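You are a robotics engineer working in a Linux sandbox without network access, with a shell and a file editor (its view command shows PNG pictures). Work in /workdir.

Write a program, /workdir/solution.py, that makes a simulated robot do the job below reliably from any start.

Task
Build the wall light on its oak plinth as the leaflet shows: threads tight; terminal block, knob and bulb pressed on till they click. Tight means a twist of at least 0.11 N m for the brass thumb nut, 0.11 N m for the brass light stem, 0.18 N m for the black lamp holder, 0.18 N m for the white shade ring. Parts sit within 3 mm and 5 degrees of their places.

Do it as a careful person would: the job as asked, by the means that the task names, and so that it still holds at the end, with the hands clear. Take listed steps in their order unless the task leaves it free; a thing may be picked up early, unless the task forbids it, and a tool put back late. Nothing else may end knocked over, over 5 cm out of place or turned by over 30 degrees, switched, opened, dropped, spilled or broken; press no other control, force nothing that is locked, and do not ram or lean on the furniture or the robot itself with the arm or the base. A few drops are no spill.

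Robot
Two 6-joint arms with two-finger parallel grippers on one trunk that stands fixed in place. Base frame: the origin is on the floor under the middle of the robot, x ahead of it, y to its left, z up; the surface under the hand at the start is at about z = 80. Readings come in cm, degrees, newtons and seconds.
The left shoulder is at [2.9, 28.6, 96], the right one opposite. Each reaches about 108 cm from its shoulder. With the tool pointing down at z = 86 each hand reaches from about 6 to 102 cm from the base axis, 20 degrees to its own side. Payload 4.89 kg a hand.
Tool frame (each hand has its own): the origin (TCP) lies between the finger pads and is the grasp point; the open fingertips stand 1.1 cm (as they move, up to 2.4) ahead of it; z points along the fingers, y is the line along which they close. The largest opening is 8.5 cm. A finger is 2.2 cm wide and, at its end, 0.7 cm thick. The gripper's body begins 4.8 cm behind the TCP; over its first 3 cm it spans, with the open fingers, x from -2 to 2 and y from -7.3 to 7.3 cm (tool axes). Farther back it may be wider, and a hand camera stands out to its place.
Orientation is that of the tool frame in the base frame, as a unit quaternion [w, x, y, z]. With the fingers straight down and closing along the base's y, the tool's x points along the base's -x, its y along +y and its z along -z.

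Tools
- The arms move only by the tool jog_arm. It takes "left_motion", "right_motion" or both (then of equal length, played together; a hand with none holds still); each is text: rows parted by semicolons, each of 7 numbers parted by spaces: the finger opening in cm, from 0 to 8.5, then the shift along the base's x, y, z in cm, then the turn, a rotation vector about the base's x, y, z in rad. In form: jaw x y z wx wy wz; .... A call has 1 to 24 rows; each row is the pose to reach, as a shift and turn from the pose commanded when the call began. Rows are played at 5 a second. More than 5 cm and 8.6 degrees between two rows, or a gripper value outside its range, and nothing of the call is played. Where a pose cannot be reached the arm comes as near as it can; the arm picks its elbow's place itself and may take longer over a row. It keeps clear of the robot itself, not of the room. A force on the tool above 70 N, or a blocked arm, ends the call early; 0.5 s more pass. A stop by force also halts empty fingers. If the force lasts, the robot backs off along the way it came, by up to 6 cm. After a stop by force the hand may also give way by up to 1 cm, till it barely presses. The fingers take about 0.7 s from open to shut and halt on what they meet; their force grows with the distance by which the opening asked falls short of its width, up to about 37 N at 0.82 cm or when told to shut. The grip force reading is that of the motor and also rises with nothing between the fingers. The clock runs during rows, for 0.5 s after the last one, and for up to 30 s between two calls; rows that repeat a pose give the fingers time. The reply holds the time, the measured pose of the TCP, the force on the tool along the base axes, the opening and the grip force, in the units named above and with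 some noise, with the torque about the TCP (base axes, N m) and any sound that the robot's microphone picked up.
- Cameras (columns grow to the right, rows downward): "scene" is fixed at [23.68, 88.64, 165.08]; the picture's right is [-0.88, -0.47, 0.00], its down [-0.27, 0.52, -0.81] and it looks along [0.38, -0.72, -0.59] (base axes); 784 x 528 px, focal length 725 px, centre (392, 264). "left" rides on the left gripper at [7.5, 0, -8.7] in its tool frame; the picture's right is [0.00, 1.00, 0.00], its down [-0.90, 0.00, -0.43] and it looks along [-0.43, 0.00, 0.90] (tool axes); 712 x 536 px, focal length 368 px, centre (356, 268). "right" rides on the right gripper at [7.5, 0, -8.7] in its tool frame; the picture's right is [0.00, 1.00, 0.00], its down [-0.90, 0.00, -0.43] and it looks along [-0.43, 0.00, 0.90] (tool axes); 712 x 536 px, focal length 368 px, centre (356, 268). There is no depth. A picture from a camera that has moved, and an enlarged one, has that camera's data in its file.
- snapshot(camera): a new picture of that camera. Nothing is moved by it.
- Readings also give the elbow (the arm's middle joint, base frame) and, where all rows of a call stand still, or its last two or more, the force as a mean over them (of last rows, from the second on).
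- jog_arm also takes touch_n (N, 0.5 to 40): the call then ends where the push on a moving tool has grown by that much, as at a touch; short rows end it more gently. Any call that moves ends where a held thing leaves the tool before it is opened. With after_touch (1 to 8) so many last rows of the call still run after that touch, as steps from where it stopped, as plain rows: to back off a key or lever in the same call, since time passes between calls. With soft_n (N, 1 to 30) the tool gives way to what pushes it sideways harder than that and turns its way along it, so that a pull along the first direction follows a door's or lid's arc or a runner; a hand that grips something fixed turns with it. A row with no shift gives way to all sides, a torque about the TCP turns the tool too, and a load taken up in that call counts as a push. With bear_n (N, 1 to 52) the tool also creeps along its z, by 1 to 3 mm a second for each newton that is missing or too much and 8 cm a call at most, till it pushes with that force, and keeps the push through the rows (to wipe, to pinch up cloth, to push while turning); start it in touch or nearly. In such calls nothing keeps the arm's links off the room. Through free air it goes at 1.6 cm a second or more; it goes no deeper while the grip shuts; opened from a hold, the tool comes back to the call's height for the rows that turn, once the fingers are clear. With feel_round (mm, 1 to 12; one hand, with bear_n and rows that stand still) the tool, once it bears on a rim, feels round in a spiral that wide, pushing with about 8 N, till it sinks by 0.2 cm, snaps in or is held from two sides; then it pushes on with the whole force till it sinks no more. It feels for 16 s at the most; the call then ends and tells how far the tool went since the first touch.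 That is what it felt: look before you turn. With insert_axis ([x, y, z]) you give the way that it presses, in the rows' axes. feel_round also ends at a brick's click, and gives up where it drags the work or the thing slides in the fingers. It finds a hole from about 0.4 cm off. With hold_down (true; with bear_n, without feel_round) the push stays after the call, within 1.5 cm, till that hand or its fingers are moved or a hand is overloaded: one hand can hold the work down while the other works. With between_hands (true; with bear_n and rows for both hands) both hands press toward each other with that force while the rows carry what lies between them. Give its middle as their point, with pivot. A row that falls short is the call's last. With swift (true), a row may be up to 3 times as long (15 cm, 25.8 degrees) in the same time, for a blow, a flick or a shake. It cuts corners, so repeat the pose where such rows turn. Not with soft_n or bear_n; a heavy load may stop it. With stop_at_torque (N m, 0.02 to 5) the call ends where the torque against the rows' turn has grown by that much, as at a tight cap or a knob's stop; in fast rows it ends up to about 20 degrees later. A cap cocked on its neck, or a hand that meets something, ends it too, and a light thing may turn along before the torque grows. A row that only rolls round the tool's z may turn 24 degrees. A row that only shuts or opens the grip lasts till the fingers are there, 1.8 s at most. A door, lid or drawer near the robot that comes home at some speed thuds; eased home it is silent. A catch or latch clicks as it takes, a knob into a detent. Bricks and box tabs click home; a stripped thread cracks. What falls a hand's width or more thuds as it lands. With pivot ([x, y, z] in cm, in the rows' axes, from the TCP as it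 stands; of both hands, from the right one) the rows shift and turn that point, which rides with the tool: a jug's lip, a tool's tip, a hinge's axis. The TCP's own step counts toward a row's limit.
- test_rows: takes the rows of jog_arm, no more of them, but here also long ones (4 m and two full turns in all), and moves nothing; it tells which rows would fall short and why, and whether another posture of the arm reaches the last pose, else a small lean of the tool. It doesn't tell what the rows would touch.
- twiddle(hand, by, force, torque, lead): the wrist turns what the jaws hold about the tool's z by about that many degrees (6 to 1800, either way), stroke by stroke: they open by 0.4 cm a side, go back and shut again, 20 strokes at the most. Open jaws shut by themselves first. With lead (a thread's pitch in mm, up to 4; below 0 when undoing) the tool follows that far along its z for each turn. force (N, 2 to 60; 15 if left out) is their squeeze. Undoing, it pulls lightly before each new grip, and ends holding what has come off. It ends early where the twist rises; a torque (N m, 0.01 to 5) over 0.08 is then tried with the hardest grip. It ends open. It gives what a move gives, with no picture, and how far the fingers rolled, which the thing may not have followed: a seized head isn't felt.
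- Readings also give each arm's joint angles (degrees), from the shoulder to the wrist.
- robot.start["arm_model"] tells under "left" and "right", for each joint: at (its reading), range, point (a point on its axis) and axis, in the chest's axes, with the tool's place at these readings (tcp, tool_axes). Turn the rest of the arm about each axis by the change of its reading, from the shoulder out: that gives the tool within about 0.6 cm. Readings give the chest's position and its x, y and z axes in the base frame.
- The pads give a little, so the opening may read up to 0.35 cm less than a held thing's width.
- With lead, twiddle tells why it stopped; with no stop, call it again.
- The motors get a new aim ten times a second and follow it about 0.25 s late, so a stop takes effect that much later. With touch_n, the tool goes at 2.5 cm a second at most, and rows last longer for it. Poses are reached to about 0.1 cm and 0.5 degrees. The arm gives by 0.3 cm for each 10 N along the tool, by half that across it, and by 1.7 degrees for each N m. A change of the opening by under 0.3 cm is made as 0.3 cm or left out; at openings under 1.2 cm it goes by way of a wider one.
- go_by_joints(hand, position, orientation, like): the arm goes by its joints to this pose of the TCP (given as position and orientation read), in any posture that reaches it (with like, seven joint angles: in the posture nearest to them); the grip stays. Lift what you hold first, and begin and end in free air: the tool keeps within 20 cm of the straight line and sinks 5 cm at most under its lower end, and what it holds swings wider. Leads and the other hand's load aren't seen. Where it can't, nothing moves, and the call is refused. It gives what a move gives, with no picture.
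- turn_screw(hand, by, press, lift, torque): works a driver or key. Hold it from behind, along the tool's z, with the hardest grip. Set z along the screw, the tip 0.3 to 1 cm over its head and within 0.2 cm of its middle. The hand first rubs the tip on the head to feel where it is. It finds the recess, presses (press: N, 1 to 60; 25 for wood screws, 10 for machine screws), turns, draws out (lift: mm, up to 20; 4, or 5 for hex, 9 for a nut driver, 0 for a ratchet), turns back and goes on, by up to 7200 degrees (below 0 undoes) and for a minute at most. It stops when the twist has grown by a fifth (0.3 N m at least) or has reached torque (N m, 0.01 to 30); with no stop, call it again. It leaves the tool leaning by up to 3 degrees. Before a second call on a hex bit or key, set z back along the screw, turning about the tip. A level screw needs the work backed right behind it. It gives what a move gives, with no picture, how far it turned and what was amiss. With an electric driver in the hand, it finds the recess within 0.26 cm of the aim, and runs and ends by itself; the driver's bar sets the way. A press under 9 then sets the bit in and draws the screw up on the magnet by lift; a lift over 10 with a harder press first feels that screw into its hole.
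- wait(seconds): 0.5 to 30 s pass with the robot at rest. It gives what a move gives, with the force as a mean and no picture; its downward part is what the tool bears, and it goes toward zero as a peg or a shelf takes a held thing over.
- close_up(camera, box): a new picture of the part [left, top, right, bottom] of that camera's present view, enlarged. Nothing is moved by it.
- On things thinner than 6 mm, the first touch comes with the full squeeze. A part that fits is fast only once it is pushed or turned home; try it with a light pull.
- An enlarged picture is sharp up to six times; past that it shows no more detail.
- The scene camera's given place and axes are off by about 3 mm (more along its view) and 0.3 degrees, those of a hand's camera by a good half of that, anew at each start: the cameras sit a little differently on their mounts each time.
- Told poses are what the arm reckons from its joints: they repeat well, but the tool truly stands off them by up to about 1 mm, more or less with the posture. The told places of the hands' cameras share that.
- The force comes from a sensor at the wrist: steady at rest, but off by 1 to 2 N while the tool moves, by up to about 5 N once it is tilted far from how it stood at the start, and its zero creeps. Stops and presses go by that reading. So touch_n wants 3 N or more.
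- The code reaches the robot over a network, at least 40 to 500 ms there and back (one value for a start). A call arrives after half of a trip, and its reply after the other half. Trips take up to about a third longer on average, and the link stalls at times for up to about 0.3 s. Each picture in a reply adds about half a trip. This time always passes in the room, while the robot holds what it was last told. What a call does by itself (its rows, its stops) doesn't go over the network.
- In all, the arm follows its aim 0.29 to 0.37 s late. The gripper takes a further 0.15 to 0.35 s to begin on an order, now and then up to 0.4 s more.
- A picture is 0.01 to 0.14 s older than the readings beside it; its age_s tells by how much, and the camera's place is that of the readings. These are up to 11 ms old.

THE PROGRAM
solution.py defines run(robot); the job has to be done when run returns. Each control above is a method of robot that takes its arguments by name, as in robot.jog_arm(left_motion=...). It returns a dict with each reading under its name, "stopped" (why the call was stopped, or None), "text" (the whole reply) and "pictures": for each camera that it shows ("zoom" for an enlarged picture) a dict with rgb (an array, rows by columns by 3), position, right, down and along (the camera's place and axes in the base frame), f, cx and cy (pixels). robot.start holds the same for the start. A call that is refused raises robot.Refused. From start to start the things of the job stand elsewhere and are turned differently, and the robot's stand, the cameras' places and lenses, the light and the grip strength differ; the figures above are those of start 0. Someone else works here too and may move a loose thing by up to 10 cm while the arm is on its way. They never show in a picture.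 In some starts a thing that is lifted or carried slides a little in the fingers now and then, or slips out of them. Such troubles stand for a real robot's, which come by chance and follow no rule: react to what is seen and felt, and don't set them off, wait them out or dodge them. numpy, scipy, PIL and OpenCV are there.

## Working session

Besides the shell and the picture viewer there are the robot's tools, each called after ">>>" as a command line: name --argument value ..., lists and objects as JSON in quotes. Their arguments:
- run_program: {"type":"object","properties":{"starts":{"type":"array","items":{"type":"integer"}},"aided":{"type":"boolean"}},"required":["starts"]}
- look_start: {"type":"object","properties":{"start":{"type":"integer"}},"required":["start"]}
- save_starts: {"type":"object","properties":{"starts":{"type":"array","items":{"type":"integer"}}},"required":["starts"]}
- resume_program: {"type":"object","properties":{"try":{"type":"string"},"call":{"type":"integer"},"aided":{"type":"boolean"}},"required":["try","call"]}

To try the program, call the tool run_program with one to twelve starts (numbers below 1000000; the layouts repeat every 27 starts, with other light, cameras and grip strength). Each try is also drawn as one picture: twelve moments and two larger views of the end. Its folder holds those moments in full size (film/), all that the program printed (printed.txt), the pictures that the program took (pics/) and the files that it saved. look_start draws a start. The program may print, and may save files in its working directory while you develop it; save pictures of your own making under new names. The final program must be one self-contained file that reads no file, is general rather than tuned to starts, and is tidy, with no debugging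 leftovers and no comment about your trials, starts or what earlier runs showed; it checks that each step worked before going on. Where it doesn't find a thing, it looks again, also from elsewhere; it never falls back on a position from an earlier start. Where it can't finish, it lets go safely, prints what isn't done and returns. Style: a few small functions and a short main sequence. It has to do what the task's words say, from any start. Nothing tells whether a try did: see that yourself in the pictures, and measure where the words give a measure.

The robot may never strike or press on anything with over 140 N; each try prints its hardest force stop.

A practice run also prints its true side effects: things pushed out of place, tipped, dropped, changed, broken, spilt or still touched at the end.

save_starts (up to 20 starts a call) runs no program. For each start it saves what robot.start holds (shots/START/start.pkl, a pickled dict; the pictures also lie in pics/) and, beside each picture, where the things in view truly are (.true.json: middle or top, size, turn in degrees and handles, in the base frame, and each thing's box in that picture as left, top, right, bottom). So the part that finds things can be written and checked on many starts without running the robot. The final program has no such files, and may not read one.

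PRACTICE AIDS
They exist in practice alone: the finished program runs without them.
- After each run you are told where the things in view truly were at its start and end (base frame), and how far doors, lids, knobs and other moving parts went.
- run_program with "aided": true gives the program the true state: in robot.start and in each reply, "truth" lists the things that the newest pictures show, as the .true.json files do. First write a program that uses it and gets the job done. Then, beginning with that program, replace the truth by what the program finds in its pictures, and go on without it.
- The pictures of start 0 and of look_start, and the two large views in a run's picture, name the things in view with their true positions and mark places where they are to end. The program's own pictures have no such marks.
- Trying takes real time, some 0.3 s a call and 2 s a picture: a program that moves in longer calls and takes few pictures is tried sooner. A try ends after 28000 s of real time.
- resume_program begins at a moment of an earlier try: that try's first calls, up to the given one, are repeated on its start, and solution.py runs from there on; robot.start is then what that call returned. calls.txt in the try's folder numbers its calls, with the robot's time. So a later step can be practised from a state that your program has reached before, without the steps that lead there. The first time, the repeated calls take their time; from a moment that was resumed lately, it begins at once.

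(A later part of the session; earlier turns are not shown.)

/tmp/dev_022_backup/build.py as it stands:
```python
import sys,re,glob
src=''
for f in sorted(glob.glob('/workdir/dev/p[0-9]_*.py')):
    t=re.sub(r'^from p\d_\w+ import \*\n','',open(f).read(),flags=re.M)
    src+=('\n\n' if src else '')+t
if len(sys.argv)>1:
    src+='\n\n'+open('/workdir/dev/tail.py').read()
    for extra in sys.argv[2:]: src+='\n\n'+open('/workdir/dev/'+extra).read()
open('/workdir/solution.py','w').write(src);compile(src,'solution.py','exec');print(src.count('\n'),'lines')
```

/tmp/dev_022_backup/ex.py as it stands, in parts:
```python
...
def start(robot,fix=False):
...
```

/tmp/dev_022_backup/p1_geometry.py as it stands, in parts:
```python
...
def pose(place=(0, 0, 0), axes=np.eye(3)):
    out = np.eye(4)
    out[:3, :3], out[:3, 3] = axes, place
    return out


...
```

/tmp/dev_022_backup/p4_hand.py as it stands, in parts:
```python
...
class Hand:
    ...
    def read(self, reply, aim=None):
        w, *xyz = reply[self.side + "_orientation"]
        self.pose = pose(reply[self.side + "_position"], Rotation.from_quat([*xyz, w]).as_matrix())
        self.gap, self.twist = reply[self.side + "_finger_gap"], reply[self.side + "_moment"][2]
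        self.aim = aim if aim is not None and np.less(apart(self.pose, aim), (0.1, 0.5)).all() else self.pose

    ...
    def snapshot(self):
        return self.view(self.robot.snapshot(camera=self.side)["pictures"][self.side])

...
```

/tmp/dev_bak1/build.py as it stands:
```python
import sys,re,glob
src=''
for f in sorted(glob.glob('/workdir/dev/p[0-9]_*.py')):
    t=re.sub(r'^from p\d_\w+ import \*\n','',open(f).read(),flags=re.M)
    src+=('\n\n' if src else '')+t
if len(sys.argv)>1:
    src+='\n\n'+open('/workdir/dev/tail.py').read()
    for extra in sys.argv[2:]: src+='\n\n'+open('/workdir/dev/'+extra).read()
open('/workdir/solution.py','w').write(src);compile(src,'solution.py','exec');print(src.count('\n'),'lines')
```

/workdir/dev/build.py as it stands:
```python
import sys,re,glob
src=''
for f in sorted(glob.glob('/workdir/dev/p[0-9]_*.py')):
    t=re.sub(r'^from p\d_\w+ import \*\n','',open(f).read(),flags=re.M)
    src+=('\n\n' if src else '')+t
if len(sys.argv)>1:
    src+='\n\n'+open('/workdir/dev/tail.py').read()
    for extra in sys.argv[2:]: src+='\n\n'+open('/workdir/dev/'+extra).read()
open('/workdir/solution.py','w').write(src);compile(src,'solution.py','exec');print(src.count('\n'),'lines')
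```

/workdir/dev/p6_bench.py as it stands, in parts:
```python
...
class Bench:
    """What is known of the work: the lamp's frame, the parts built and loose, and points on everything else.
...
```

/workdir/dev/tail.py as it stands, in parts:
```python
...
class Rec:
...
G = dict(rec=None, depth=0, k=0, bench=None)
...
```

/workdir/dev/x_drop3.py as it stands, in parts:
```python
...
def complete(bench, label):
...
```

>>> run_program --starts '[329,331,332,334,335,336,337,338,339,340,341,342]'

```text
start 329: the program ran to its end; ended at 928 s after 547 calls; force stops 0; side effects: none; picture: runs/031_start329/film.png
truly, at the start (base frame, cm): brass cover rose middle [86.5, 23.5, 83.4], turned -90.0 degrees; brass gallery cup middle [67.4, 13.0, 81.5], turned 123.0 degrees; green enamel shade middle [88.6, -18.0, 82.4], turned -4.0 degrees; lever terminal block middle [86.3, 32.2, 81.6], turned -53.0 degrees; brass thumb nut middle [73.2, 29.4, 81.7], turned 98.0 degrees; brass thumb nut middle [68.1, 29.0, 81.7], turned -114.0 degrees; black dimmer knob middle [60.8, 0.0, 80.8], turned 173.0 degrees; brass light stem middle [78.7, 38.6, 81.1], turned 5.0 degrees; black lamp holder middle [68.2, -8.5, 83.1], turned -26.0 degrees; white shade ring middle [70.7, -26.4, 81.4], turned -155.0 degrees; opal globe bulb middle [58.3, -17.7, 81.9], turned -179.0 degrees; oak moulding middle [72.0, -39.0, 84.0], turned -90.0 degrees; green block battery middle [79.0, -33.0, 80.8], turned -90.0 degrees
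truly, at the end (base frame, cm): brass cover rose middle [81.0, 7.5, 85.6], turned -90.0 degrees; brass gallery cup middle [81.1, 7.5, 93.3], turned 123.0 degrees; green enamel shade middle [80.9, 7.5, 96.8], turned 60.0 degrees; lever terminal block middle [80.9, 7.6, 84.0], turned -90.0 degrees; brass thumb nut middle [80.9, 11.2, 86.5], turned 19.0 degrees; brass thumb nut middle [80.9, 4.0, 86.5], turned 166.0 degrees; black dimmer knob middle [80.9, -1.1, 84.3], turned -158.0 degrees; brass light stem middle [81.0, 7.5, 90.5], turned 73.0 degrees; black lamp holder middle [81.0, 7.5, 95.0], turned -40.0 degrees; white shade ring middle [81.0, 7.5, 96.1], turned -135.0 degrees; opal globe bulb middle [81.0, 7.5, 99.3], turned -151.0 degrees
truly, parts that move: drill driver chuck turns from 0 (shut) to 360 (open) degrees: -0 at the start, -0 to -0 on the way, -0 at the end; drill driver trigger slides from 0 (shut) to 8 (open) mm: -0 at the start, -0 to -0 on the way, -0 at the end; drill driver direction switch slides from 0 (shut) to 8 (open) mm: 0 at the start, 0 to 0 on the way, 0 at the end; drill driver battery release button slides from 0 (shut) to 4 (open) mm: -0 at the start, -0 to -0 on the way, -0 at the end; glue gun switch turns from -8 (shut) to 8 (open) degrees: -8 at the start, -8 to -8 on the way, -8 at the end; arbor press lever turns from 0 (shut) to 100 (open) degrees: -0 at the start, -0 to -0 on the way, -0 at the end; arbor press ram slides from 0 (shut) to 40 (open) mm: -0 at the start, -0 to -0 on the way, -0 at the end; glue gun trigger slides from 0 (shut) to 12 (open) mm: -0 at the start, -0 to -0 on the way, -0 at the end
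The wall light is built.

start 331: the program ran to its end; ended at 1132 s after 549 calls; force stops 0; side effects: none; picture: runs/031_start331/film.png
truly, at the start (base frame, cm): brass cover rose middle [83.0, 6.9, 83.4], turned -100.0 degrees; brass gallery cup middle [71.5, 5.0, 81.5], turned -90.0 degrees; green enamel shade middle [80.5, -31.5, 82.4], turned -90.0 degrees; lever terminal block middle [65.1, -0.9, 81.6], turned 138.0 degrees; brass thumb nut middle [60.7, 13.1, 80.8], turned -112.0 degrees; brass thumb nut middle [65.3, 15.1, 81.7], turned -37.0 degrees; black dimmer knob middle [57.3, -16.2, 80.8], turned 117.0 degrees; brass light stem middle [68.0, 9.9, 81.8], turned 136.0 degrees; black lamp holder middle [63.3, -7.8, 83.1], turned 141.0 degrees; white shade ring middle [58.2, -35.5, 80.6], turned 149.0 degrees; opal globe bulb middle [66.5, -30.2, 84.1], turned -90.0 degrees; oak moulding middle [67.0, -54.0, 84.0], turned -90.0 degrees; green block battery middle [74.0, -48.0, 80.8], turned -90.0 degrees; smoke detector test button middle [79.8, -53.0, 83.4], slid to -0.0 (shut 0.0, open 0.4); glue gun switch middle [75.0, -72.0, 94.9], turned to -8.0 degrees (shut -8.0, open 8.0); grey block battery middle [84.0, -53.0, 83.9], turned -90.0 degrees
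truly, at the end (base frame, cm): brass cover rose middle [76.1, -7.6, 85.6], turned -90.0 degrees; brass gallery cup middle [76.1, -7.6, 93.3], turned -109.0 degrees; green enamel shade middle [76.1, -7.5, 96.8], turned -87.0 degrees; lever terminal block middle [76.0, -7.5, 84.0], turned 90.0 degrees; brass thumb nut middle [76.0, -11.1, 86.5], turned 165.0 degrees; brass thumb nut middle [76.1, -3.9, 86.5], turned -86.0 degrees; black dimmer knob middle [76.0, -16.2, 84.3], turned 176.0 degrees; brass light stem middle [76.1, -7.6, 90.5], turned -106.0 degrees; black lamp holder middle [76.1, -7.6, 95.0], turned 110.0 degrees; white shade ring middle [76.1, -7.6, 96.1], turned 154.0 degrees; opal globe bulb middle [76.1, -7.6, 99.3], turned -75.0 degrees; oak moulding middle [67.0, -54.0, 84.0], turned -90.0 degrees
truly, parts that move: smoke detector test button slides from 0 (shut) to 4 (open) mm: -0 at the start, -0 to -0 on the way, -0 at the end; glue gun switch turns from -8 (shut) to 8 (open) degrees: -8 at the start, -8 to -8 on the way, -8 at the end; drill driver chuck turns from 0 (shut) to 360 (open) degrees: -0 at the start, -0 to -0 on the way, -0 at the end; drill driver trigger slides from 0 (shut) to 8 (open) mm: -0 at the start, -0 to -0 on the way, -0 at the end; drill driver battery release button slides from 0 (shut) to 4 (open) mm: -0 at the start, -0 to -0 on the way, -0 at the end; laser level switch turns from -8 (shut) to 8 (open) degrees: -8 at the start, -8 to -8 on the way, -8 at the end; drill driver direction switch slides from 0 (shut) to 8 (open) mm: 0 at the start, 0 to 0 on the way, 0 at the end; arbor press lever turns from 0 (shut) to 100 (open) degrees: -0 at the start, -0 to -0 on the way, -0 at the end
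The wall light is built.

start 332: the program ran to its end; ended at 1046 s after 609 calls; force stops 0; side effects: none; picture: runs/031_start332/film.png
truly, at the start (base frame, cm): brass cover rose middle [91.8, 9.8, 83.4], turned 127.0 degrees; brass gallery cup middle [79.6, 22.6, 81.2], turned -179.0 degrees; green enamel shade middle [90.5, -31.5, 82.4], turned -90.0 degrees; lever terminal block middle [73.2, -2.5, 81.6], turned 172.0 degrees; brass thumb nut middle [84.2, 20.7, 81.7], turned -159.0 degrees; brass thumb nut middle [66.2, 15.4, 80.8], turned 148.0 degrees; black dimmer knob middle [68.1, -20.7, 80.8], turned 102.0 degrees; brass light stem middle [79.1, 2.5, 81.8], turned -173.0 degrees; black lamp holder middle [76.5, -24.0, 83.1], turned -90.0 degrees; white shade ring middle [71.6, -40.6, 81.2], turned -108.0 degrees; opal globe bulb middle [69.5, -32.2, 82.1], turned 26.0 degrees; oak moulding middle [77.0, -54.0, 84.0], turned -90.0 degrees; glue gun switch middle [85.0, -72.0, 94.9], turned to -8.0 degrees (shut -8.0, open 8.0); green block battery middle [84.0, -48.0, 80.8], turned -90.0 degrees; glue gun trigger middle [84.1, -70.5, 88.5], slid to -0.0 (shut 0.0, open 1.2); smoke detector test button middle [89.8, -53.0, 83.4], slid to -0.0 (shut 0.0, open 0.4)
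truly, at the end (base frame, cm): brass cover rose middle [86.1, -7.7, 85.6], turned 90.0 degrees; brass gallery cup middle [86.0, -7.7, 93.3], turned 135.0 degrees; green enamel shade middle [86.0, -7.8, 96.8], turned -55.0 degrees; lever terminal block middle [86.0, -7.6, 84.0], turned 90.0 degrees; brass thumb nut middle [86.0, -4.0, 86.5], turned 177.0 degrees; brass thumb nut middle [86.0, -11.2, 86.5], turned 151.0 degrees; black dimmer knob middle [85.9, -16.3, 84.3], turned 162.0 degrees; brass light stem middle [86.1, -7.7, 90.5], turned 90.0 degrees; black lamp holder middle [86.1, -7.7, 95.0], turned -95.0 degrees; white shade ring middle [86.1, -7.7, 96.1], turned -89.0 degrees; opal globe bulb middle [86.1, -7.7, 99.3], turned 134.0 degrees
truly, parts that move: glue gun switch turns from -8 (shut) to 8 (open) degrees: -8 at the start, -8 to -8 on the way, -8 at the end; glue gun trigger slides from 0 (shut) to 12 (open) mm: -0 at the start, -0 to -0 on the way, -0 at the end; smoke detector test button slides from 0 (shut) to 4 (open) mm: -0 at the start, -0 to -0 on the way, -0 at the end; drill driver chuck turns from 0 (shut) to 360 (open) degrees: -0 at the start, -0 to -0 on the way, -0 at the end; drill driver battery release button slides from 0 (shut) to 4 (open) mm: -0 at the start, -0 to -0 on the way, -0 at the end; drill driver trigger slides from 0 (shut) to 8 (open) mm: -0 at the start, -0 to -0 on the way, -0 at the end; drill driver direction switch slides from 0 (shut) to 8 (open) mm: 0 at the start, 0 to 0 on the way, 0 at the end; arbor press ram slides from 0 (shut) to 40 (open) mm: -0 at the start, -0 to -0 on the way, -0 at the end
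shade: the fingers did not find it
The wall light is built.

start 334: the program ran to its end; ended at 1042 s after 586 calls; force stops 0; side effects: none; picture: runs/031_start334/film.png
truly, at the start (base frame, cm): brass cover rose middle [88.1, 18.6, 83.4], turned -107.0 degrees; brass gallery cup middle [66.6, 23.2, 81.4], turned -109.0 degrees; green enamel shade middle [86.2, -22.4, 82.4], turned -18.0 degrees; lever terminal block middle [70.9, 9.7, 81.6], turned -76.0 degrees; brass thumb nut middle [90.3, 33.7, 80.8], turned 149.0 degrees; brass thumb nut middle [66.4, 32.0, 80.8], turned 65.0 degrees; black dimmer knob middle [70.2, -12.8, 81.7], turned -8.0 degrees; brass light stem middle [76.4, 19.7, 81.8], turned 98.0 degrees; black lamp holder middle [68.5, 3.2, 83.1], turned -158.0 degrees; white shade ring middle [55.4, -31.1, 80.6], turned 153.0 degrees; opal globe bulb middle [63.8, -21.0, 81.9], turned -17.0 degrees; oak moulding middle [72.0, -44.0, 84.0], turned -90.0 degrees; green block battery middle [79.0, -38.0, 80.8], turned -90.0 degrees; drill driver chuck middle [88.7, 41.0, 100.7], turned to -0.0 degrees (shut 0.0, open 360.0); smoke detector test button middle [84.8, -43.0, 83.4], slid to -0.0 (shut 0.0, open 0.4); grey block battery middle [89.0, -43.0, 83.9], turned -90.0 degrees
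truly, at the end (base frame, cm): brass cover rose middle [81.1, 2.4, 85.6], turned -90.0 degrees; brass gallery cup middle [81.1, 2.4, 93.3], turned -128.0 degrees; green enamel shade middle [81.1, 2.4, 96.8], turned 25.0 degrees; lever terminal block middle [81.0, 2.5, 84.0], turned -90.0 degrees; brass thumb nut middle [81.0, 6.1, 86.5], turned 95.0 degrees; brass thumb nut middle [81.0, -1.1, 86.5], turned 28.0 degrees; black dimmer knob middle [81.0, -6.2, 84.3], turned 22.0 degrees; brass light stem middle [81.1, 2.4, 90.5], turned 104.0 degrees; black lamp holder middle [81.1, 2.4, 95.0], turned 167.0 degrees; white shade ring middle [81.1, 2.4, 96.1], turned 157.0 degrees; opal globe bulb middle [81.1, 2.4, 99.3], turned -104.0 degrees
truly, parts that move: drill driver chuck turns from 0 (shut) to 360 (open) degrees: -0 at the start, -0 to -0 on the way, -0 at the end; smoke detector test button slides from 0 (shut) to 4 (open) mm: -0 at the start, -0 to -0 on the way, -0 at the end; drill driver trigger slides from 0 (shut) to 8 (open) mm: -0 at the start, -0 to -0 on the way, -0 at the end; drill driver direction switch slides from 0 (shut) to 8 (open) mm: 0 at the start, 0 to 0 on the way, 0 at the end; arbor press lever turns from 0 (shut) to 100 (open) degrees: -0 at the start, -0 to -0 on the way, -0 at the end; glue gun switch turns from -8 (shut) to 8 (open) degrees: -8 at the start, -8 to -8 on the way, -8 at the end; arbor press ram slides from 0 (shut) to 40 (open) mm: -0 at the start, -0 to -0 on the way, -0 at the end; fluted dowel slides from 0 (shut) to 25 (open) mm: 0 at the start, 0 to 0 on the way, 0 at the end
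stem: the fingers did not find it
The wall light is built.

start 335: the program ran to its end; ended at 960 s after 572 calls; force stops 0; side effects: none; picture: runs/031_start335/film.png
truly, at the start (base frame, cm): brass cover rose middle [86.5, 28.5, 83.4], turned -90.0 degrees; brass gallery cup middle [74.8, 37.7, 81.5], turned -148.0 degrees; green enamel shade middle [85.5, -11.5, 82.4], turned -90.0 degrees; lever terminal block middle [88.3, 40.7, 81.6], turned -121.0 degrees; brass thumb nut middle [68.8, 23.3, 81.7], turned 63.0 degrees; brass thumb nut middle [59.2, 39.3, 80.8], turned 101.0 degrees; black dimmer knob middle [70.2, 11.1, 81.7], turned -52.0 degrees; brass light stem middle [71.3, 19.1, 81.8], turned 144.0 degrees; black lamp holder middle [69.8, -2.1, 83.1], turned 149.0 degrees; white shade ring middle [63.6, -19.7, 80.6], turned -95.0 degrees; opal globe bulb middle [61.6, -11.3, 81.9], turned -135.0 degrees; oak moulding middle [72.0, -34.0, 84.0], turned -90.0 degrees; green block battery middle [79.0, -28.0, 80.8], turned -90.0 degrees; smoke detector test button middle [84.8, -33.0, 83.4], slid to -0.0 (shut 0.0, open 0.4); grey block battery middle [89.0, -33.0, 83.9], turned -90.0 degrees; smoke detector middle [87.0, -33.0, 81.5], turned -90.0 degrees
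truly, at the end (base frame, cm): brass cover rose middle [81.2, 12.3, 85.6], turned -91.0 degrees; brass gallery cup middle [81.2, 12.3, 93.3], turned -164.0 degrees; green enamel shade middle [81.1, 12.4, 96.8], turned -41.0 degrees; lever terminal block middle [81.1, 12.5, 84.0], turned -89.0 degrees; brass thumb nut middle [81.1, 16.1, 86.5], turned -21.0 degrees; brass thumb nut middle [81.1, 8.9, 86.5], turned 20.0 degrees; black dimmer knob middle [81.0, 3.8, 84.3], turned -113.0 degrees; brass light stem middle [81.2, 12.3, 90.5], turned 120.0 degrees; black lamp holder middle [81.2, 12.3, 95.0], turned 134.0 degrees; white shade ring middle [81.2, 12.3, 96.1], turned -89.0 degrees; opal globe bulb middle [81.2, 12.3, 99.3], turned -135.0 degrees
truly, parts that move: smoke detector test button slides from 0 (shut) to 4 (open) mm: -0 at the start, -0 to -0 on the way, -0 at the end; drill driver chuck turns from 0 (shut) to 360 (open) degrees: -0 at the start, -0 to -0 on the way, -0 at the end; drill driver trigger slides from 0 (shut) to 8 (open) mm: -0 at the start, -0 to -0 on the way, -0 at the end; drill driver direction switch slides from 0 (shut) to 8 (open) mm: 0 at the start, 0 to 0 on the way, 0 at the end; drill driver battery release button slides from 0 (shut) to 4 (open) mm: -0 at the start, -0 to -0 on the way, -0 at the end; arbor press lever turns from 0 (shut) to 100 (open) degrees: -0 at the start, -0 to -0 on the way, -0 at the end; glue gun trigger slides from 0 (shut) to 12 (open) mm: -0 at the start, -0 to -0 on the way, -0 at the end; arbor press ram slides from 0 (shut) to 40 (open) mm: -0 at the start, -0 to -0 on the way, -0 at the end
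The wall light is built.

start 336: the program ran to its end; ended at 951 s after 594 calls; force stops 0; side effects: none; picture: runs/031_start336/film.png
truly, at the start (base frame, cm): brass cover rose middle [87.7, 6.9, 83.4], turned -179.0 degrees; brass gallery cup middle [73.8, 6.5, 81.5], turned -5.0 degrees; green enamel shade middle [85.5, -31.5, 82.4], turned -90.0 degrees; lever terminal block middle [65.2, 8.8, 80.9], turned -95.0 degrees; brass thumb nut middle [85.7, 16.6, 81.7], turned 99.0 degrees; brass thumb nut middle [69.0, 23.4, 80.8], turned 153.0 degrees; black dimmer knob middle [69.2, -5.8, 81.7], turned 67.0 degrees; brass light stem middle [74.5, 11.0, 81.8], turned 37.0 degrees; black lamp holder middle [67.8, -14.2, 83.1], turned -72.0 degrees; white shade ring middle [71.4, -41.9, 81.2], turned 91.0 degrees; opal globe bulb middle [61.1, -33.8, 81.9], turned 126.0 degrees; oak moulding middle [72.0, -54.0, 84.0], turned -90.0 degrees; drill driver chuck middle [88.7, 31.0, 100.7], turned to -0.0 degrees (shut 0.0, open 360.0); green block battery middle [79.0, -48.0, 80.8], turned -90.0 degrees; smoke detector test button middle [84.8, -53.0, 83.4], slid to -0.0 (shut 0.0, open 0.4); grey block battery middle [89.0, -53.0, 83.9], turned -90.0 degrees
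truly, at the end (base frame, cm): brass cover rose middle [81.1, -7.7, 85.6], turned 90.0 degrees; brass gallery cup middle [81.0, -7.6, 93.3], turned -21.0 degrees; green enamel shade middle [81.0, -7.6, 96.8], turned -82.0 degrees; lever terminal block middle [81.0, -7.6, 84.0], turned -90.0 degrees; brass thumb nut middle [81.0, -4.0, 86.5], turned 17.0 degrees; brass thumb nut middle [81.0, -11.2, 86.5], turned 106.0 degrees; black dimmer knob middle [81.0, -16.3, 84.3], turned 7.0 degrees; brass light stem middle [81.1, -7.7, 90.5], turned 59.0 degrees; black lamp holder middle [81.1, -7.7, 95.0], turned -102.0 degrees; white shade ring middle [81.1, -7.7, 96.1], turned 100.0 degrees; opal globe bulb middle [81.1, -7.7, 99.3], turned 180.0 degrees
truly, parts that move: drill driver chuck turns from 0 (shut) to 360 (open) degrees: -0 at the start, -0 to -0 on the way, -0 at the end; smoke detector test button slides from 0 (shut) to 4 (open) mm: -0 at the start, -0 to -0 on the way, -0 at the end; drill driver trigger slides from 0 (shut) to 8 (open) mm: -0 at the start, -0 to -0 on the way, -0 at the end; drill driver direction switch slides from 0 (shut) to 8 (open) mm: 0 at the start, 0 to 0 on the way, 0 at the end; drill driver battery release button slides from 0 (shut) to 4 (open) mm: -0 at the start, -0 to -0 on the way, -0 at the end; arbor press lever turns from 0 (shut) to 100 (open) degrees: -0 at the start, -0 to -0 on the way, -0 at the end; arbor press ram slides from 0 (shut) to 40 (open) mm: -0 at the start, -0 to -0 on the way, -0 at the end; fluted dowel slides from 0 (shut) to 25 (open) mm: 0 at the start, 0 to 0 on the way, 0 at the end
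The wall light is built.

start 337: the program ran to its end; ended at 978 s after 545 calls; force stops 0; side effects: none; picture: runs/031_start337/film.png
truly, at the start (base frame, cm): brass cover rose middle [87.7, 23.7, 83.4], turned -114.0 degrees; brass gallery cup middle [73.1, 19.5, 81.5], turned -70.0 degrees; green enamel shade middle [85.5, -16.5, 82.4], turned -90.0 degrees; lever terminal block middle [66.5, 23.6, 81.4], turned 0.0 degrees; brass thumb nut middle [69.2, 11.3, 81.7], turned -44.0 degrees; brass thumb nut middle [69.3, 35.7, 81.7], turned -145.0 degrees; black dimmer knob middle [68.6, -7.2, 81.7], turned 56.0 degrees; brass light stem middle [80.6, 33.4, 81.8], turned -135.0 degrees; black lamp holder middle [56.8, -3.1, 82.2], turned -128.0 degrees; white shade ring middle [59.3, -19.7, 80.6], turned 145.0 degrees; opal globe bulb middle [71.5, -15.2, 84.1], turned -90.0 degrees; oak moulding middle [72.0, -39.0, 84.0], turned -90.0 degrees; oak light plinth middle [81.0, 5.0, 83.9], turned -90.0 degrees; wall light kit board middle [81.0, 5.0, 81.0], turned -90.0 degrees
truly, at the end (base frame, cm): brass cover rose middle [81.1, 7.4, 85.6], turned -90.0 degrees; brass gallery cup middle [81.0, 7.4, 93.3], turned -86.0 degrees; green enamel shade middle [81.1, 7.5, 96.8], turned -27.0 degrees; lever terminal block middle [81.0, 7.5, 84.0], turned -90.0 degrees; brass thumb nut middle [81.0, 11.1, 86.5], turned -125.0 degrees; brass thumb nut middle [81.0, 3.9, 86.5], turned 134.0 degrees; black dimmer knob middle [81.0, -1.2, 84.3], turned 56.0 degrees; brass light stem middle [81.1, 7.4, 90.5], turned 75.0 degrees; black lamp holder middle [81.1, 7.4, 95.0], turned -143.0 degrees; white shade ring middle [81.1, 7.4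, 96.1], turned 135.0 degrees; opal globe bulb middle [81.1, 7.4, 99.3], turned -76.0 degrees
truly, parts that move: drill driver chuck turns from 0 (shut) to 360 (open) degrees: -0 at the start, -0 to -0 on the way, -0 at the end; drill driver direction switch slides from 0 (shut) to 8 (open) mm: 0 at the start, 0 to 0 on the way, 0 at the end; drill driver battery release button slides from 0 (shut) to 4 (open) mm: -0 at the start, -0 to -0 on the way, -0 at the end; glue gun switch turns from -8 (shut) to 8 (open) degrees: -8 at the start, -8 to -8 on the way, -8 at the end; arbor press lever turns from 0 (shut) to 100 (open) degrees: -0 at the start, -0 to -0 on the way, -0 at the end; arbor press ram slides from 0 (shut) to 40 (open) mm: -0 at the start, -0 to -0 on the way, -0 at the end; glue gun trigger slides from 0 (shut) to 12 (open) mm: -0 at the start, -0 to -0 on the way, -0 at the end; smoke detector test button slides from 0 (shut) to 4 (open) mm: -0 at the start, -0 to -0 on the way, -0 at the end
The wall light is built.

start 338: the program ran to its end; ended at 1633 s after 849 calls; force stops 0; side effects: none; picture: runs/031_start338/film.png
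truly, at the start (base frame, cm): brass cover rose middle [91.5, 13.5, 83.4], turned -90.0 degrees; brass gallery cup middle [75.4, 15.2, 81.5], turned -153.0 degrees; green enamel shade middle [90.5, -26.5, 82.4], turned -90.0 degrees; lever terminal block middle [77.9, 7.9, 81.6], turned -117.0 degrees; brass thumb nut middle [93.5, 22.8, 81.7], turned -7.0 degrees; brass thumb nut middle [76.9, 25.3, 81.7], turned -15.0 degrees; black dimmer knob middle [70.6, -7.3, 81.3], turned -143.0 degrees; brass light stem middle [87.8, 27.0, 81.5], turned 27.0 degrees; black lamp holder middle [68.4, -1.4, 81.9], turned -85.0 degrees; white shade ring middle [68.5, -39.8, 80.6], turned 0.0 degrees; opal globe bulb middle [76.5, -25.2, 84.1], turned -90.0 degrees; drill driver chuck middle [93.7, 36.0, 100.7], turned to -0.0 degrees (shut 0.0, open 360.0)
truly, at the end (base frame, cm): brass cover rose middle [86.2, -2.7, 85.6], turned -91.0 degrees; brass gallery cup middle [86.1, -2.7, 93.3], turned -169.0 degrees; green enamel shade middle [86.2, -2.6, 96.8], turned -36.0 degrees; lever terminal block middle [86.1, -2.6, 84.0], turned -90.0 degrees; brass thumb nut middle [86.1, -6.2, 86.5], turned 2.0 degrees; brass thumb nut middle [86.1, 1.0, 86.5], turned -102.0 degrees; black dimmer knob middle [86.0, -11.3, 84.3], turned 169.0 degrees; brass light stem middle [86.2, -2.7, 90.5], turned 120.0 degrees; black lamp holder middle [86.2, -2.7, 95.0], turned -88.0 degrees; white shade ring middle [86.2, -2.7, 96.1], turned 11.0 degrees; opal globe bulb middle [86.2, -2.7, 99.3], turned -79.0 degrees
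truly, parts that move: drill driver chuck turns from 0 (shut) to 360 (open) degrees: -0 at the start, -0 to -0 on the way, -0 at the end; drill driver trigger slides from 0 (shut) to 8 (open) mm: -0 at the start, -0 to -0 on the way, -0 at the end; drill driver direction switch slides from 0 (shut) to 8 (open) mm: 0 at the start, 0 to 0 on the way, 0 at the end; arbor press lever turns from 0 (shut) to 100 (open) degrees: -0 at the start, -0 to -0 on the way, -0 at the end; arbor press ram slides from 0 (shut) to 40 (open) mm: -0 at the start, -0 to -0 on the way, -0 at the end; glue gun switch turns from -8 (shut) to 8 (open) degrees: -8 at the start, -8 to -8 on the way, -8 at the end; smoke detector test button slides from 0 (shut) to 4 (open) mm: -0 at the start, -0 to -0 on the way, -0 at the end; drill driver battery release button slides from 0 (shut) to 4 (open) mm: -0 at the start, -0 to -0 on the way, -0 at the end
The wall light is built.

start 339: the program ran to its end; ended at 981 s after 548 calls; force stops 0; side effects: none; picture: runs/031_start339/film.png
truly, at the start (base frame, cm): brass cover rose middle [88.9, 32.0, 83.4], turned 82.0 degrees; brass gallery cup middle [67.3, 29.3, 81.5], turned -71.0 degrees; green enamel shade middle [87.6, -13.2, 82.4], turned 78.0 degrees; lever terminal block middle [68.8, 17.2, 81.6], turned 22.0 degrees; brass thumb nut middle [82.8, 43.3, 80.8], turned -2.0 degrees; brass thumb nut middle [65.2, 36.7, 80.8], turned -94.0 degrees; black dimmer knob middle [56.4, 5.6, 80.8], turned 77.0 degrees; brass light stem middle [68.2, 22.6, 81.8], turned -64.0 degrees; black lamp holder middle [67.5, -1.8, 83.1], turned 51.0 degrees; white shade ring middle [71.6, -19.8, 81.5], turned -44.0 degrees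; opal globe bulb middle [57.5, -11.4, 81.9], turned -135.0 degrees; oak moulding middle [72.0, -34.0, 84.0], turned -90.0 degrees; green block battery middle [79.0, -28.0, 80.8], turned -90.0 degrees
truly, at the end (base frame, cm): brass cover rose middle [81.1, 12.4, 85.6], turned 89.0 degrees; brass gallery cup middle [81.1, 12.4, 93.3], turned -94.0 degrees; green enamel shade middle [81.0, 12.4, 96.8], turned 126.0 degrees; lever terminal block middle [81.0, 12.5, 84.0], turned 89.0 degrees; brass thumb nut middle [81.0, 16.1, 86.5], turned -39.0 degrees; brass thumb nut middle [81.0, 8.9, 86.5], turned -157.0 degrees; black dimmer knob middle [80.9, 3.8, 84.3], turned 16.0 degrees; brass light stem middle [81.1, 12.4, 90.5], turned 118.0 degrees; black lamp holder middle [81.1, 12.4, 95.0], turned 28.0 degrees; white shade ring middle [81.1, 12.4, 96.1], turned -41.0 degrees; opal globe bulb middle [81.1, 12.4, 99.3], turned -135.0 degrees
truly, parts that move: drill driver chuck turns from 0 (shut) to 360 (open) degrees: -0 at the start, -0 to -0 on the way, -0 at the end; drill driver trigger slides from 0 (shut) to 8 (open) mm: -0 at the start, -0 to -0 on the way, -0 at the end; drill driver direction switch slides from 0 (shut) to 8 (open) mm: 0 at the start, 0 to 0 on the way, 0 at the end; drill driver battery release button slides from 0 (shut) to 4 (open) mm: -0 at the start, -0 to -0 on the way, -0 at the end; glue gun switch turns from -8 (shut) to 8 (open) degrees: -8 at the start, -8 to -8 on the way, -8 at the end; arbor press lever turns from 0 (shut) to 100 (open) degrees: -0 at the start, -0 to -0 on the way, -0 at the end; glue gun trigger slides from 0 (shut) to 12 (open) mm: -0 at the start, -0 to -0 on the way, -0 at the end; arbor press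 ram slides from 0 (shut) to 40 (open) mm: -0 at the start, -0 to -0 on the way, -0 at the end
The wall light is built.

start 340: the program ran to its end; ended at 982 s after 533 calls; force stops 0; side effects: none; picture: runs/031_start340/film.png
truly, at the start (base frame, cm): brass cover rose middle [81.5, 18.5, 83.4], turned -90.0 degrees; brass gallery cup middle [62.6, 17.6, 81.5], turned -150.0 degrees; green enamel shade middle [80.5, -21.5, 82.4], turned -90.0 degrees; lever terminal block middle [78.2, 33.4, 80.7], turned 35.0 degrees; brass thumb nut middle [66.2, 9.8, 81.7], turned 96.0 degrees; brass thumb nut middle [63.9, 34.2, 80.8], turned 157.0 degrees; black dimmer knob middle [63.0, -5.5, 81.7], turned 8.0 degrees; brass light stem middle [67.9, 28.2, 81.8], turned 138.0 degrees; black lamp holder middle [54.1, -11.3, 82.2], turned -133.0 degrees; white shade ring middle [64.3, -34.1, 80.6], turned 103.0 degrees; opal globe bulb middle [66.5, -20.2, 84.1], turned -90.0 degrees; oak moulding middle [67.0, -44.0, 84.0], turned -90.0 degrees; green block battery middle [74.0, -38.0, 80.8], turned -90.0 degrees; smoke detector test button middle [79.8, -43.0, 83.4], slid to -0.0 (shut 0.0, open 0.4); grey block battery middle [84.0, -43.0, 83.9], turned -90.0 degrees; arbor press ram middle [97.5, -33.0, 99.0], slid to -0.0 (shut 0.0, open 4.0)
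truly, at the end (base frame, cm): brass cover rose middle [76.2, 2.4, 85.6], turned -91.0 degrees; brass gallery cup middle [76.2, 2.4, 93.3], turned -169.0 degrees; green enamel shade middle [76.1, 2.5, 96.8], turned -62.0 degrees; lever terminal block middle [76.1, 2.5, 84.0], turned 90.0 degrees; brass thumb nut middle [76.1, 6.1, 86.5], turned 43.0 degrees; brass thumb nut middle [76.0, -1.1, 86.5], turned 71.0 degrees; black dimmer knob middle [76.0, -6.2, 84.3], turned 38.0 degrees; brass light stem middle [76.2, 2.4, 90.5], turned 45.0 degrees; black lamp holder middle [76.2, 2.4, 95.0], turned -175.0 degrees; white shade ring middle [76.2, 2.4, 96.1], turned 114.0 degrees; opal globe bulb middle [76.2, 2.4, 99.3], turned -75.0 degrees; oak moulding middle [67.0, -44.0, 84.0], turned -90.0 degrees; glue gun switch middle [75.0, -62.0, 94.9], turned to -8.0 degrees (shut -8.0, open 8.0)
truly, parts that move: smoke detector test button slides from 0 (shut) to 4 (open) mm: -0 at the start, -0 to -0 on the way, -0 at the end; arbor press ram slides from 0 (shut) to 40 (open) mm: -0 at the start, -0 to -0 on the way, -0 at the end; drill driver chuck turns from 0 (shut) to 360 (open) degrees: -0 at the start, -0 to -0 on the way, -0 at the end; drill driver trigger slides from 0 (shut) to 8 (open) mm: -0 at the start, -0 to -0 on the way, -0 at the end; drill driver direction switch slides from 0 (shut) to 8 (open) mm: 0 at the start, 0 to 0 on the way, 0 at the end; glue gun switch turns from -8 (shut) to 8 (open) degrees: -8 at the start, -8 to -8 on the way, -8 at the end; arbor press lever turns from 0 (shut) to 100 (open) degrees: -0 at the start, -0 to -0 on the way, -0 at the end; fluted dowel slides from 0 (shut) to 25 (open) mm: 0 at the start, 0 to 0 on the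 way, 0 at the end
The wall light is built.

start 341: the program ran to its end; ended at 1165 s after 652 calls; force stops 0; side effects: none; picture: runs/031_start341/film.png
truly, at the start (base frame, cm): brass cover rose middle [94.1, 27.9, 83.4], turned -87.0 degrees; brass gallery cup middle [71.3, 11.4, 81.3], turned 82.0 degrees; green enamel shade middle [90.5, -16.5, 82.4], turned -90.0 degrees; lever terminal block middle [76.7, 22.4, 81.6], turned -70.0 degrees; brass thumb nut middle [85.8, 33.7, 81.7], turned -55.0 degrees; brass thumb nut middle [68.2, 32.9, 80.8], turned -75.0 degrees; black dimmer knob middle [66.3, -3.7, 80.8], turned 148.0 degrees; brass light stem middle [76.3, 12.7, 81.8], turned 52.0 degrees; black lamp holder middle [74.9, 0.8, 83.1], turned -36.0 degrees; white shade ring middle [71.8, -25.2, 81.2], turned 60.0 degrees; opal globe bulb middle [67.9, -13.8, 81.9], turned -139.0 degrees; oak moulding middle [77.0, -39.0, 84.0], turned -90.0 degrees; green block battery middle [84.0, -33.0, 80.8], turned -90.0 degrees; drill driver chuck middle [93.7, 46.0, 100.7], turned to -0.0 degrees (shut 0.0, open 360.0)
truly, at the end (base frame, cm): brass cover rose middle [86.3, 7.2, 85.6], turned -90.0 degrees; brass gallery cup middle [86.3, 7.2, 93.3], turned 76.0 degrees; green enamel shade middle [86.2, 7.1, 96.8], turned -107.0 degrees; lever terminal block middle [86.2, 7.3, 84.0], turned -90.0 degrees; brass thumb nut middle [86.2, 10.9, 86.5], turned -138.0 degrees; brass thumb nut middle [86.2, 3.7, 86.5], turned -157.0 degrees; black dimmer knob middle [86.2, -1.4, 84.3], turned 178.0 degrees; brass light stem middle [86.3, 7.2, 90.5], turned -60.0 degrees; black lamp holder middle [86.3, 7.2, 95.0], turned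 -60.0 degrees; white shade ring middle [86.3, 7.2, 96.1], turned 95.0 degrees; opal globe bulb middle [86.3, 7.2, 99.3], turned -139.0 degrees
truly, parts that move: drill driver chuck turns from 0 (shut) to 360 (open) degrees: -0 at the start, -0 to -0 on the way, -0 at the end; drill driver trigger slides from 0 (shut) to 8 (open) mm: -0 at the start, -0 to -0 on the way, -0 at the end; drill driver direction switch slides from 0 (shut) to 8 (open) mm: 0 at the start, 0 to 0 on the way, 0 at the end; drill driver battery release button slides from 0 (shut) to 4 (open) mm: -0 at the start, -0 to -0 on the way, -0 at the end; glue gun switch turns from -8 (shut) to 8 (open) degrees: -8 at the start, -8 to -8 on the way, -8 at the end; glue gun trigger slides from 0 (shut) to 12 (open) mm: -0 at the start, -0 to -0 on the way, -0 at the end; arbor press lever turns from 0 (shut) to 100 (open) degrees: -0 at the start, -0 to -0 on the way, -0 at the end; arbor press ram slides from 0 (shut) to 40 (open) mm: -0 at the start, -0 to -0 on the way, -0 at the end
The wall light is built.

start 342: the program ran to its end; ended at 1478 s after 735 calls; force stops 0; side effects: none; picture: runs/031_start342/film.png
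truly, at the start (base frame, cm): brass cover rose middle [83.5, 17.9, 83.4], turned 177.0 degrees; brass gallery cup middle [83.8, 30.6, 81.5], turned -125.0 degrees; green enamel shade middle [89.1, -23.3, 82.4], turned -69.0 degrees; lever terminal block middle [74.5, 11.8, 81.6], turned -121.0 degrees; brass thumb nut middle [78.5, 34.0, 80.8], turned -95.0 degrees; brass thumb nut middle [61.7, 24.9, 80.8], turned 47.0 degrees; black dimmer knob middle [76.2, -12.9, 81.7], turned 143.0 degrees; brass light stem middle [92.2, 30.3, 81.8], turned -125.0 degrees; black lamp holder middle [73.3, 3.3, 83.1], turned 12.0 degrees; white shade ring middle [76.5, -26.5, 81.5], turned -90.0 degrees; opal globe bulb middle [62.4, -20.7, 81.9], turned -73.0 degrees; drill driver chuck middle [93.7, 41.0, 100.7], turned to -0.0 degrees (shut 0.0, open 360.0); oak light plinth middle [86.0, 0.0, 83.9], turned -90.0 degrees; wall light kit board middle [86.0, 0.0, 81.0], turned -90.0 degrees
truly, at the end (base frame, cm): brass cover rose middle [86.3, 2.2, 85.6], turned 89.0 degrees; brass gallery cup middle [86.2, 2.3, 93.3], turned -143.0 degrees; green enamel shade middle [86.3, 2.2, 96.8], turned -3.0 degrees; lever terminal block middle [86.2, 2.4, 84.0], turned -91.0 degrees; brass thumb nut middle [86.2, 6.0, 86.5], turned 179.0 degrees; brass thumb nut middle [86.2, -1.2, 86.5], turned -41.0 degrees; black dimmer knob middle [86.1, -6.3, 84.3], turned -158.0 degrees; brass light stem middle [86.3, 2.2, 90.5], turned 74.0 degrees; black lamp holder middle [86.3, 2.2, 95.0], turned -12.0 degrees; white shade ring middle [86.3, 2.2, 96.1], turned -78.0 degrees; opal globe bulb middle [86.3, 2.2, 99.3], turned -106.0 degrees
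truly, parts that move: drill driver chuck turns from 0 (shut) to 360 (open) degrees: -0 at the start, -0 to -0 on the way, -0 at the end; drill driver direction switch slides from 0 (shut) to 8 (open) mm: 0 at the start, 0 to 0 on the way, 0 at the end; drill driver battery release button slides from 0 (shut) to 4 (open) mm: -0 at the start, -0 to -0 on the way, -0 at the end; glue gun switch turns from -8 (shut) to 8 (open) degrees: -8 at the start, -8 to -8 on the way, -8 at the end; arbor press lever turns from 0 (shut) to 100 (open) degrees: -0 at the start, -0 to -0 on the way, -0 at the end; arbor press ram slides from 0 (shut) to 40 (open) mm: -0 at the start, -0 to -0 on the way, -0 at the end; glue gun trigger slides from 0 (shut) to 12 (open) mm: -0 at the start, -0 to -0 on the way, -0 at the end; smoke detector test button slides from 0 (shut) to 4 (open) mm: -0 at the start, -0 to -0 on the way, -0 at the end
The wall light is built.
```

```bash
cd /workdir
tail -45 dev/tail.py; head -c 600 $(ls shots/*/pics/*scene*.true.json | head -1); ls runs/030_start301/*.pkl
```

```text
        finally: G['depth'] -= 1
        if views[0].f > 400 or not k:
            dump('identify', views, SHAPES[name], m, (a, k)); say('identify', G['k'], name, 'score %.2f len %.1f' % m[1:], fmt(m.pose), 'mid', carry(m.pose, SHAPES[name].middle).round(2))
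        return m
    return g


def wrap_log(f):
    def g(*a, **k):
        b = next((x for x in a if isinstance(x, Bench)), None)
        if b is not None: G['bench'] = b
        say('>', f.__name__, *[x.side if isinstance(x, Hand) else x for x in a if isinstance(x, (Hand, str))])
        if f.__name__ == 'complete': save_state(b)
        if f.__name__ == 'note_scene': pickle.dump([pack(v) for v in a[1]], open('survey%d.pkl' % G['rec'].n, 'wb'))
        if f.__name__ == 'note_part' and len(a[2]) == 2: pickle.dump([pack(v) for v in a[2]], open('again%d.pkl' % G['rec'].n, 'wb'))
        try: r = f(*a, **k)
        except Mishap as e:
            say('!', f.__name__, e); raise
        if f.__name__ == 'note_scene':
            say('lamp', fmt(b.lamp), 'clutter', len(b.clutter))
            for l, T in b.loose.items(): say('  ', l, fmt(T), 'mid', carry(T, SHAPES[kind(l)].middle).round(1))
        if f.__name__ == 'best_grasp': say('grasp', r[0].side, 'incline', r[1].incline, 'width', r[1].width, 'shallow', r[1].shallow, 'open', r[2], 'direct', r[3])
        if f.__name__ == 'examine': say('seen', fmt(b.loose[a[2]]))
        if f.__name__ in ('lower', 'press', 'tighten'):
            h = next(x for x in a if isinstance(x, Hand)); say('<', f.__name__, r, 'height %.2f' % height_over(G['bench'], h), 'off', (inv(G['bench'].place(h.held)) @ h.part())[:2, 3].round(2))
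        return r
    return g


def save_state(b):
    pickle.dump((b.lamp, b.built, b.loose, b.clutter, b.misses, [h.mount for h in b.hands]), open('state%04d.pkl' % G['rec'].n, 'wb'))


fit, identify = wrap_fit(fit), wrap_identify(identify)
for _n in 'complete survey note_scene locate search_lamp search_nearby examine best_grasp pick set_down aim_at_place lower press screw tighten let_go verify free_hands'.split():
    globals()[_n] = wrap_log(globals()[_n])
_run = run


def run(robot):
    G['rec'] = Rec(robot)
    try: _run(G['rec'])
    except Exception:
        say(traceback.format_exc()); print(traceback.format_exc()[-1500:])
    say('end')
{"time_s": 0.0, "things": [{"name": "brass cover rose", "centre": [89.1, 5.8, 83.4], "size": [11.0, 11.0, 5.0], "yaw": -90.0, "tilt": 0, "foot_top_z": [80.9, 85.9], "box": [259, 274, 320, 322]}, {"name": "brass gallery cup", "centre": [76.5, 5.0, 81.5], "size": [4.4, 4.4, 1.3], "yaw": -90.0, "tilt": 0, "foot_top_z": [80.9, 82.2], "box": [339, 307, 364, 328]}, {"name": "green enamel shade", "centre": [87.9, -33.5, 82.4], "size": [14.4, 14.0, 3.0], "yaw": 2.0, "tilt": 0, "foot_top_z": [80.9, 83.9], "box": [362, 179, 406, 217]}, {"name": "lever terminal block", "centre": [70.2, 7.7, 81.6], "size"runs/030_start301/state0002.pkl
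runs/030_start301/state0099.pkl
runs/030_start301/state0142.pkl
runs/030_start301/state0223.pkl
runs/030_start301/state0324.pkl
runs/030_start301/state0349.pkl
runs/030_start301/state0421.pkl
runs/030_start301/state0445.pkl
runs/030_start301/state0504.pkl
runs/030_start301/state0528.pkl
runs/030_start301/state0574.pkl
runs/030_start301/survey54.pkl
```

```bash
cd /workdir; cat > dev/mk_resume.py <<'EOF'
import sys,base64,zlib
state=base64.b64encode(zlib.compress(open(sys.argv[1],'rb').read())).decode()
open('/workdir/dev/x_res.py','w').write(f'STATE="{state}"\n'+r'''
import base64, zlib
def where(robot, hand, note):
    r = robot.snapshot(camera=hand.side); t = r['truth']
    t = t['things'] if isinstance(t, dict) else t
    print(note, '|', '; '.join('%s %s' % (x['name'].split()[-1], (x.get('centre') or x.get('middle'))[:2]) for x in t if x['name'].split()[-1] in ('rose', 'plinth', 'nut') and abs((x.get('centre') or x.get('middle'))[2] - 85) < 2), '| hand', hand.pose[:2, 3].round(2))
def run(robot):
    rec = G['rec'] = Rec(robot)
    rec.start['pictures'].update({s: robot.snapshot(camera=s)['pictures'][s] for s in ('left', 'right')})
    b = Bench(rec)
    b.lamp, b.built, b.loose, b.clutter, b.misses, mounts = pickle.loads(zlib.decompress(base64.b64decode(STATE)))
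    b.lost = False
    for h, m in zip(b.hands, mounts): h.mount = m
    global wind
    w0, n = wind, [0]
    def wind(hand, degrees, pitch, **o):
        if n[0] == 0: where(robot, hand, 'before')
        r = w0(hand, degrees, pitch, **o); n[0] += 1
        if n[0] < 8 or n[0] % 6 == 0: where(robot, hand, '%d wind %.0f' % (n[0], degrees))
        return r
    for label in 'nut1', 'nut2':
        n[0] = 0
        print(label, complete(b, label))
''')
EOF
python3 dev/mk_resume.py runs/030_start301/state0142.pkl; sed -n 1,40p dev/tail.py | grep -n "start\|class Rec" ; python3 dev/build.py dev x_res.py; sed -n '141,144p' runs/030_start301/calls.txt | cut -c1-150
```

```text
5:class Rec:
7:        s._r, s.start, s.Refused, s.n, s.clock, s.t0 = robot, robot.start, robot.Refused, 0, 0, time.time()
19:                    extra = ' '.join(l for l in rep['text'].split('\n') if not any(l.startswith(p) for p in ('clock', 'left_', 'right_', 'chest')))
1545 lines
141 229.2 s jog_arm
142 229.5 s close_up
143 230.5 s test_rows
144 234.8 s jog_arm
```

>>> resume_program --try "030_start301" --call 142 --aided true

```text
start 301: the program ran to its end; ended at 562 s after 183 calls; force stops 0; side effects: none; picture: runs/032_start301/film.png
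truly, at the start (base frame, cm): brass cover rose middle [86.5, 8.5, 83.4], turned -90.0 degrees; brass gallery cup middle [72.6, 3.1, 81.5], turned 156.0 degrees; green enamel shade middle [87.4, -32.3, 82.4], turned -81.0 degrees; lever terminal block middle [91.2, 17.0, 81.6], turned 107.0 degrees; brass thumb nut middle [75.2, 9.7, 81.7], turned -169.0 degrees; brass thumb nut middle [68.3, 20.7, 81.7], turned -60.0 degrees; black dimmer knob middle [67.2, -17.8, 81.7], turned 92.0 degrees; brass light stem middle [69.2, 11.0, 81.8], turned 23.0 degrees; black lamp holder middle [59.8, -24.5, 82.2], turned 149.0 degrees; white shade ring middle [65.9, -39.3, 81.2], turned -64.0 degrees; opal globe bulb middle [71.5, -30.2, 84.1], turned -90.0 degrees; oak moulding middle [72.0, -54.0, 84.0], turned -90.0 degrees; drill driver chuck middle [88.7, 31.0, 100.7], turned to -0.0 degrees (shut 0.0, open 360.0); green block battery middle [79.0, -48.0, 80.8], turned -90.0 degrees
truly, at the end (base frame, cm): brass cover rose middle [81.1, -7.5, 85.6], turned -90.0 degrees; brass gallery cup middle [72.7, 3.1, 81.5], turned 156.0 degrees; green enamel shade middle [87.5, -32.3, 82.4], turned -81.0 degrees; brass thumb nut middle [81.0, -3.8, 86.5], turned 138.0 degrees; brass thumb nut middle [81.1, -11.0, 86.5], turned -53.0 degrees; black dimmer knob middle [67.3, -17.8, 81.7], turned 92.0 degrees; brass light stem middle [69.5, 11.0, 81.8], turned 0.0 degrees; black lamp holder middle [59.8, -24.5, 82.2], turned 149.0 degrees; white shade ring middle [66.0, -39.3, 81.2], turned -64.0 degrees; opal globe bulb middle [71.6, -30.2, 84.1], turned -90.0 degrees; oak light plinth middle [81.1, -9.9, 83.9], turned -90.0 degrees; wall light kit board middle [81.1, -10.0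, 81.0], turned -90.0 degrees; wall light leaflet middle [106.9, -10.1, 93.3], turned -89.0 degrees; green block battery middle [79.0, -48.0, 80.8], turned -90.0 degrees; fluted dowel middle [102.5, -43.0, 88.2], slid to 0.0 (shut 0.0, open 2.5); dowel joint block middle [102.5, -43.0, 85.0], turned -90.0 degrees
truly, parts that move: drill driver chuck turns from 0 (shut) to 360 (open) degrees: -0 at the start, -0 to -0 on the way, -0 at the end; drill driver trigger slides from 0 (shut) to 8 (open) mm: -0 at the start, -0 to -0 on the way, -0 at the end; drill driver direction switch slides from 0 (shut) to 8 (open) mm: 0 at the start, 0 to 0 on the way, 0 at the end; drill driver battery release button slides from 0 (shut) to 4 (open) mm: -0 at the start, -0 to -0 on the way, -0 at the end; arbor press lever turns from 0 (shut) to 100 (open) degrees: -0 at the start, -0 to -0 on the way, -0 at the end; arbor press ram slides from 0 (shut) to 40 (open) mm: -0 at the start, -0 to -0 on the way, -0 at the end; smoke detector test button slides from 0 (shut) to 4 (open) mm: -0 at the start, -0 to -0 on the way, -0 at the end; glue gun switch turns from -8 (shut) to 8 (open) degrees: -8 at the start, -8 to -8 on the way, -8 at the end
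before | rose [81.2, -7.5]; plinth [81.1, -10.0] | hand [81.13 -3.91]
1 wind 123 | rose [81.2, -7.5]; plinth [81.1, -10.0] | hand [81.16 -3.92]
2 wind -320 | rose [81.2, -7.5]; plinth [81.1, -10.0] | hand [81.25 -3.82]
3 wind 320 | rose [81.1, -7.4]; nut [81.0, -3.9]; plinth [81.1, -10.0] | hand [81.03 -3.89]
4 wind -320 | rose [81.2, -7.5]; nut [81.0, -3.9]; plinth [81.1, -10.0] | hand [81.11 -3.84]
5 wind 320 | rose [81.2, -7.6]; nut [81.0, -3.9]; plinth [81.1, -10.0] | hand [81.12 -3.91]
6 wind -320 | rose [81.2, -7.6]; nut [81.0, -3.9]; plinth [81.1, -10.0] | hand [81.13 -3.93]
7 wind 320 | rose [81.2, -7.6]; nut [81.1, -3.9]; plinth [81.1, -10.0] | hand [81.2  -3.89]
12 wind -320 | rose [81.2, -7.6]; nut [81.1, -3.8]; plinth [81.1, -9.9] | hand [81.29 -3.77]
18 wind 5 | rose [81.2, -7.6]; nut [81.1, -3.9]; plinth [81.1, -10.0] | hand [81.14 -3.86]
24 wind 5 | rose [81.2, -7.6]; nut [81.1, -3.9]; plinth [81.1, -10.0] | hand [81.14 -3.85]
30 wind 5 | rose [81.2, -7.6]; nut [81.1, -3.9]; plinth [81.1, -10.0] | hand [81.13 -3.83]
nut1 True
before | rose [81.2, -7.6]; nut [81.1, -3.9]; plinth [81.1, -10.0] | hand [ 81.1  -11.07]
1 wind 207 | rose [81.2, -7.6]; nut [81.1, -3.9]; plinth [81.1, -10.0] | hand [ 81.11 -11.06]
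2 wind -320 | rose [81.2, -7.6]; nut [81.1, -3.9]; plinth [81.1, -10.0] | hand [ 81.11 -11.05]
3 wind 320 | rose [81.2, -7.6]; nut [81.1, -3.9]; nut [81.1, -11.1]; plinth [81.1, -10.0] | hand [ 81.24 -11.02]
4 wind -320 | rose [81.2, -7.6]; nut [81.1, -3.9]; nut [81.1, -11.1]; plinth [81.1, -10.0] | hand [ 81.39 -11.17]
5 wind 320 | rose [81.2, -7.6]; nut [81.1, -3.9]; nut [81.1, -11.1]; plinth [81.1, -10.0] | hand [ 81.11 -11.03]
6 wind -320 | rose [81.1, -7.5]; nut [81.0, -3.8]; nut [81.0, -11.0]; plinth [81.0, -9.9] | hand [ 81.11 -11.11]
7 wind 320 | rose [81.2, -7.7]; nut [81.1, -4.0]; nut [81.1, -11.2]; plinth [81.1, -10.1] | hand [ 81.31 -11.04]
12 wind -320 | rose [81.1, -7.5]; nut [81.0, -3.8]; nut [81.0, -11.0]; plinth [81.0, -9.9] | hand [ 81.08 -11.08]
18 wind 5 | rose [81.1, -7.6]; nut [81.0, -3.9]; nut [81.0, -11.1]; plinth [81.0, -10.0] | hand [ 81.25 -11.15]
24 wind 5 | rose [81.1, -7.6]; nut [81.0, -3.9]; nut [81.0, -11.1]; plinth [81.0, -10.0] | hand [ 81.26 -11.27]
nut2 True
```

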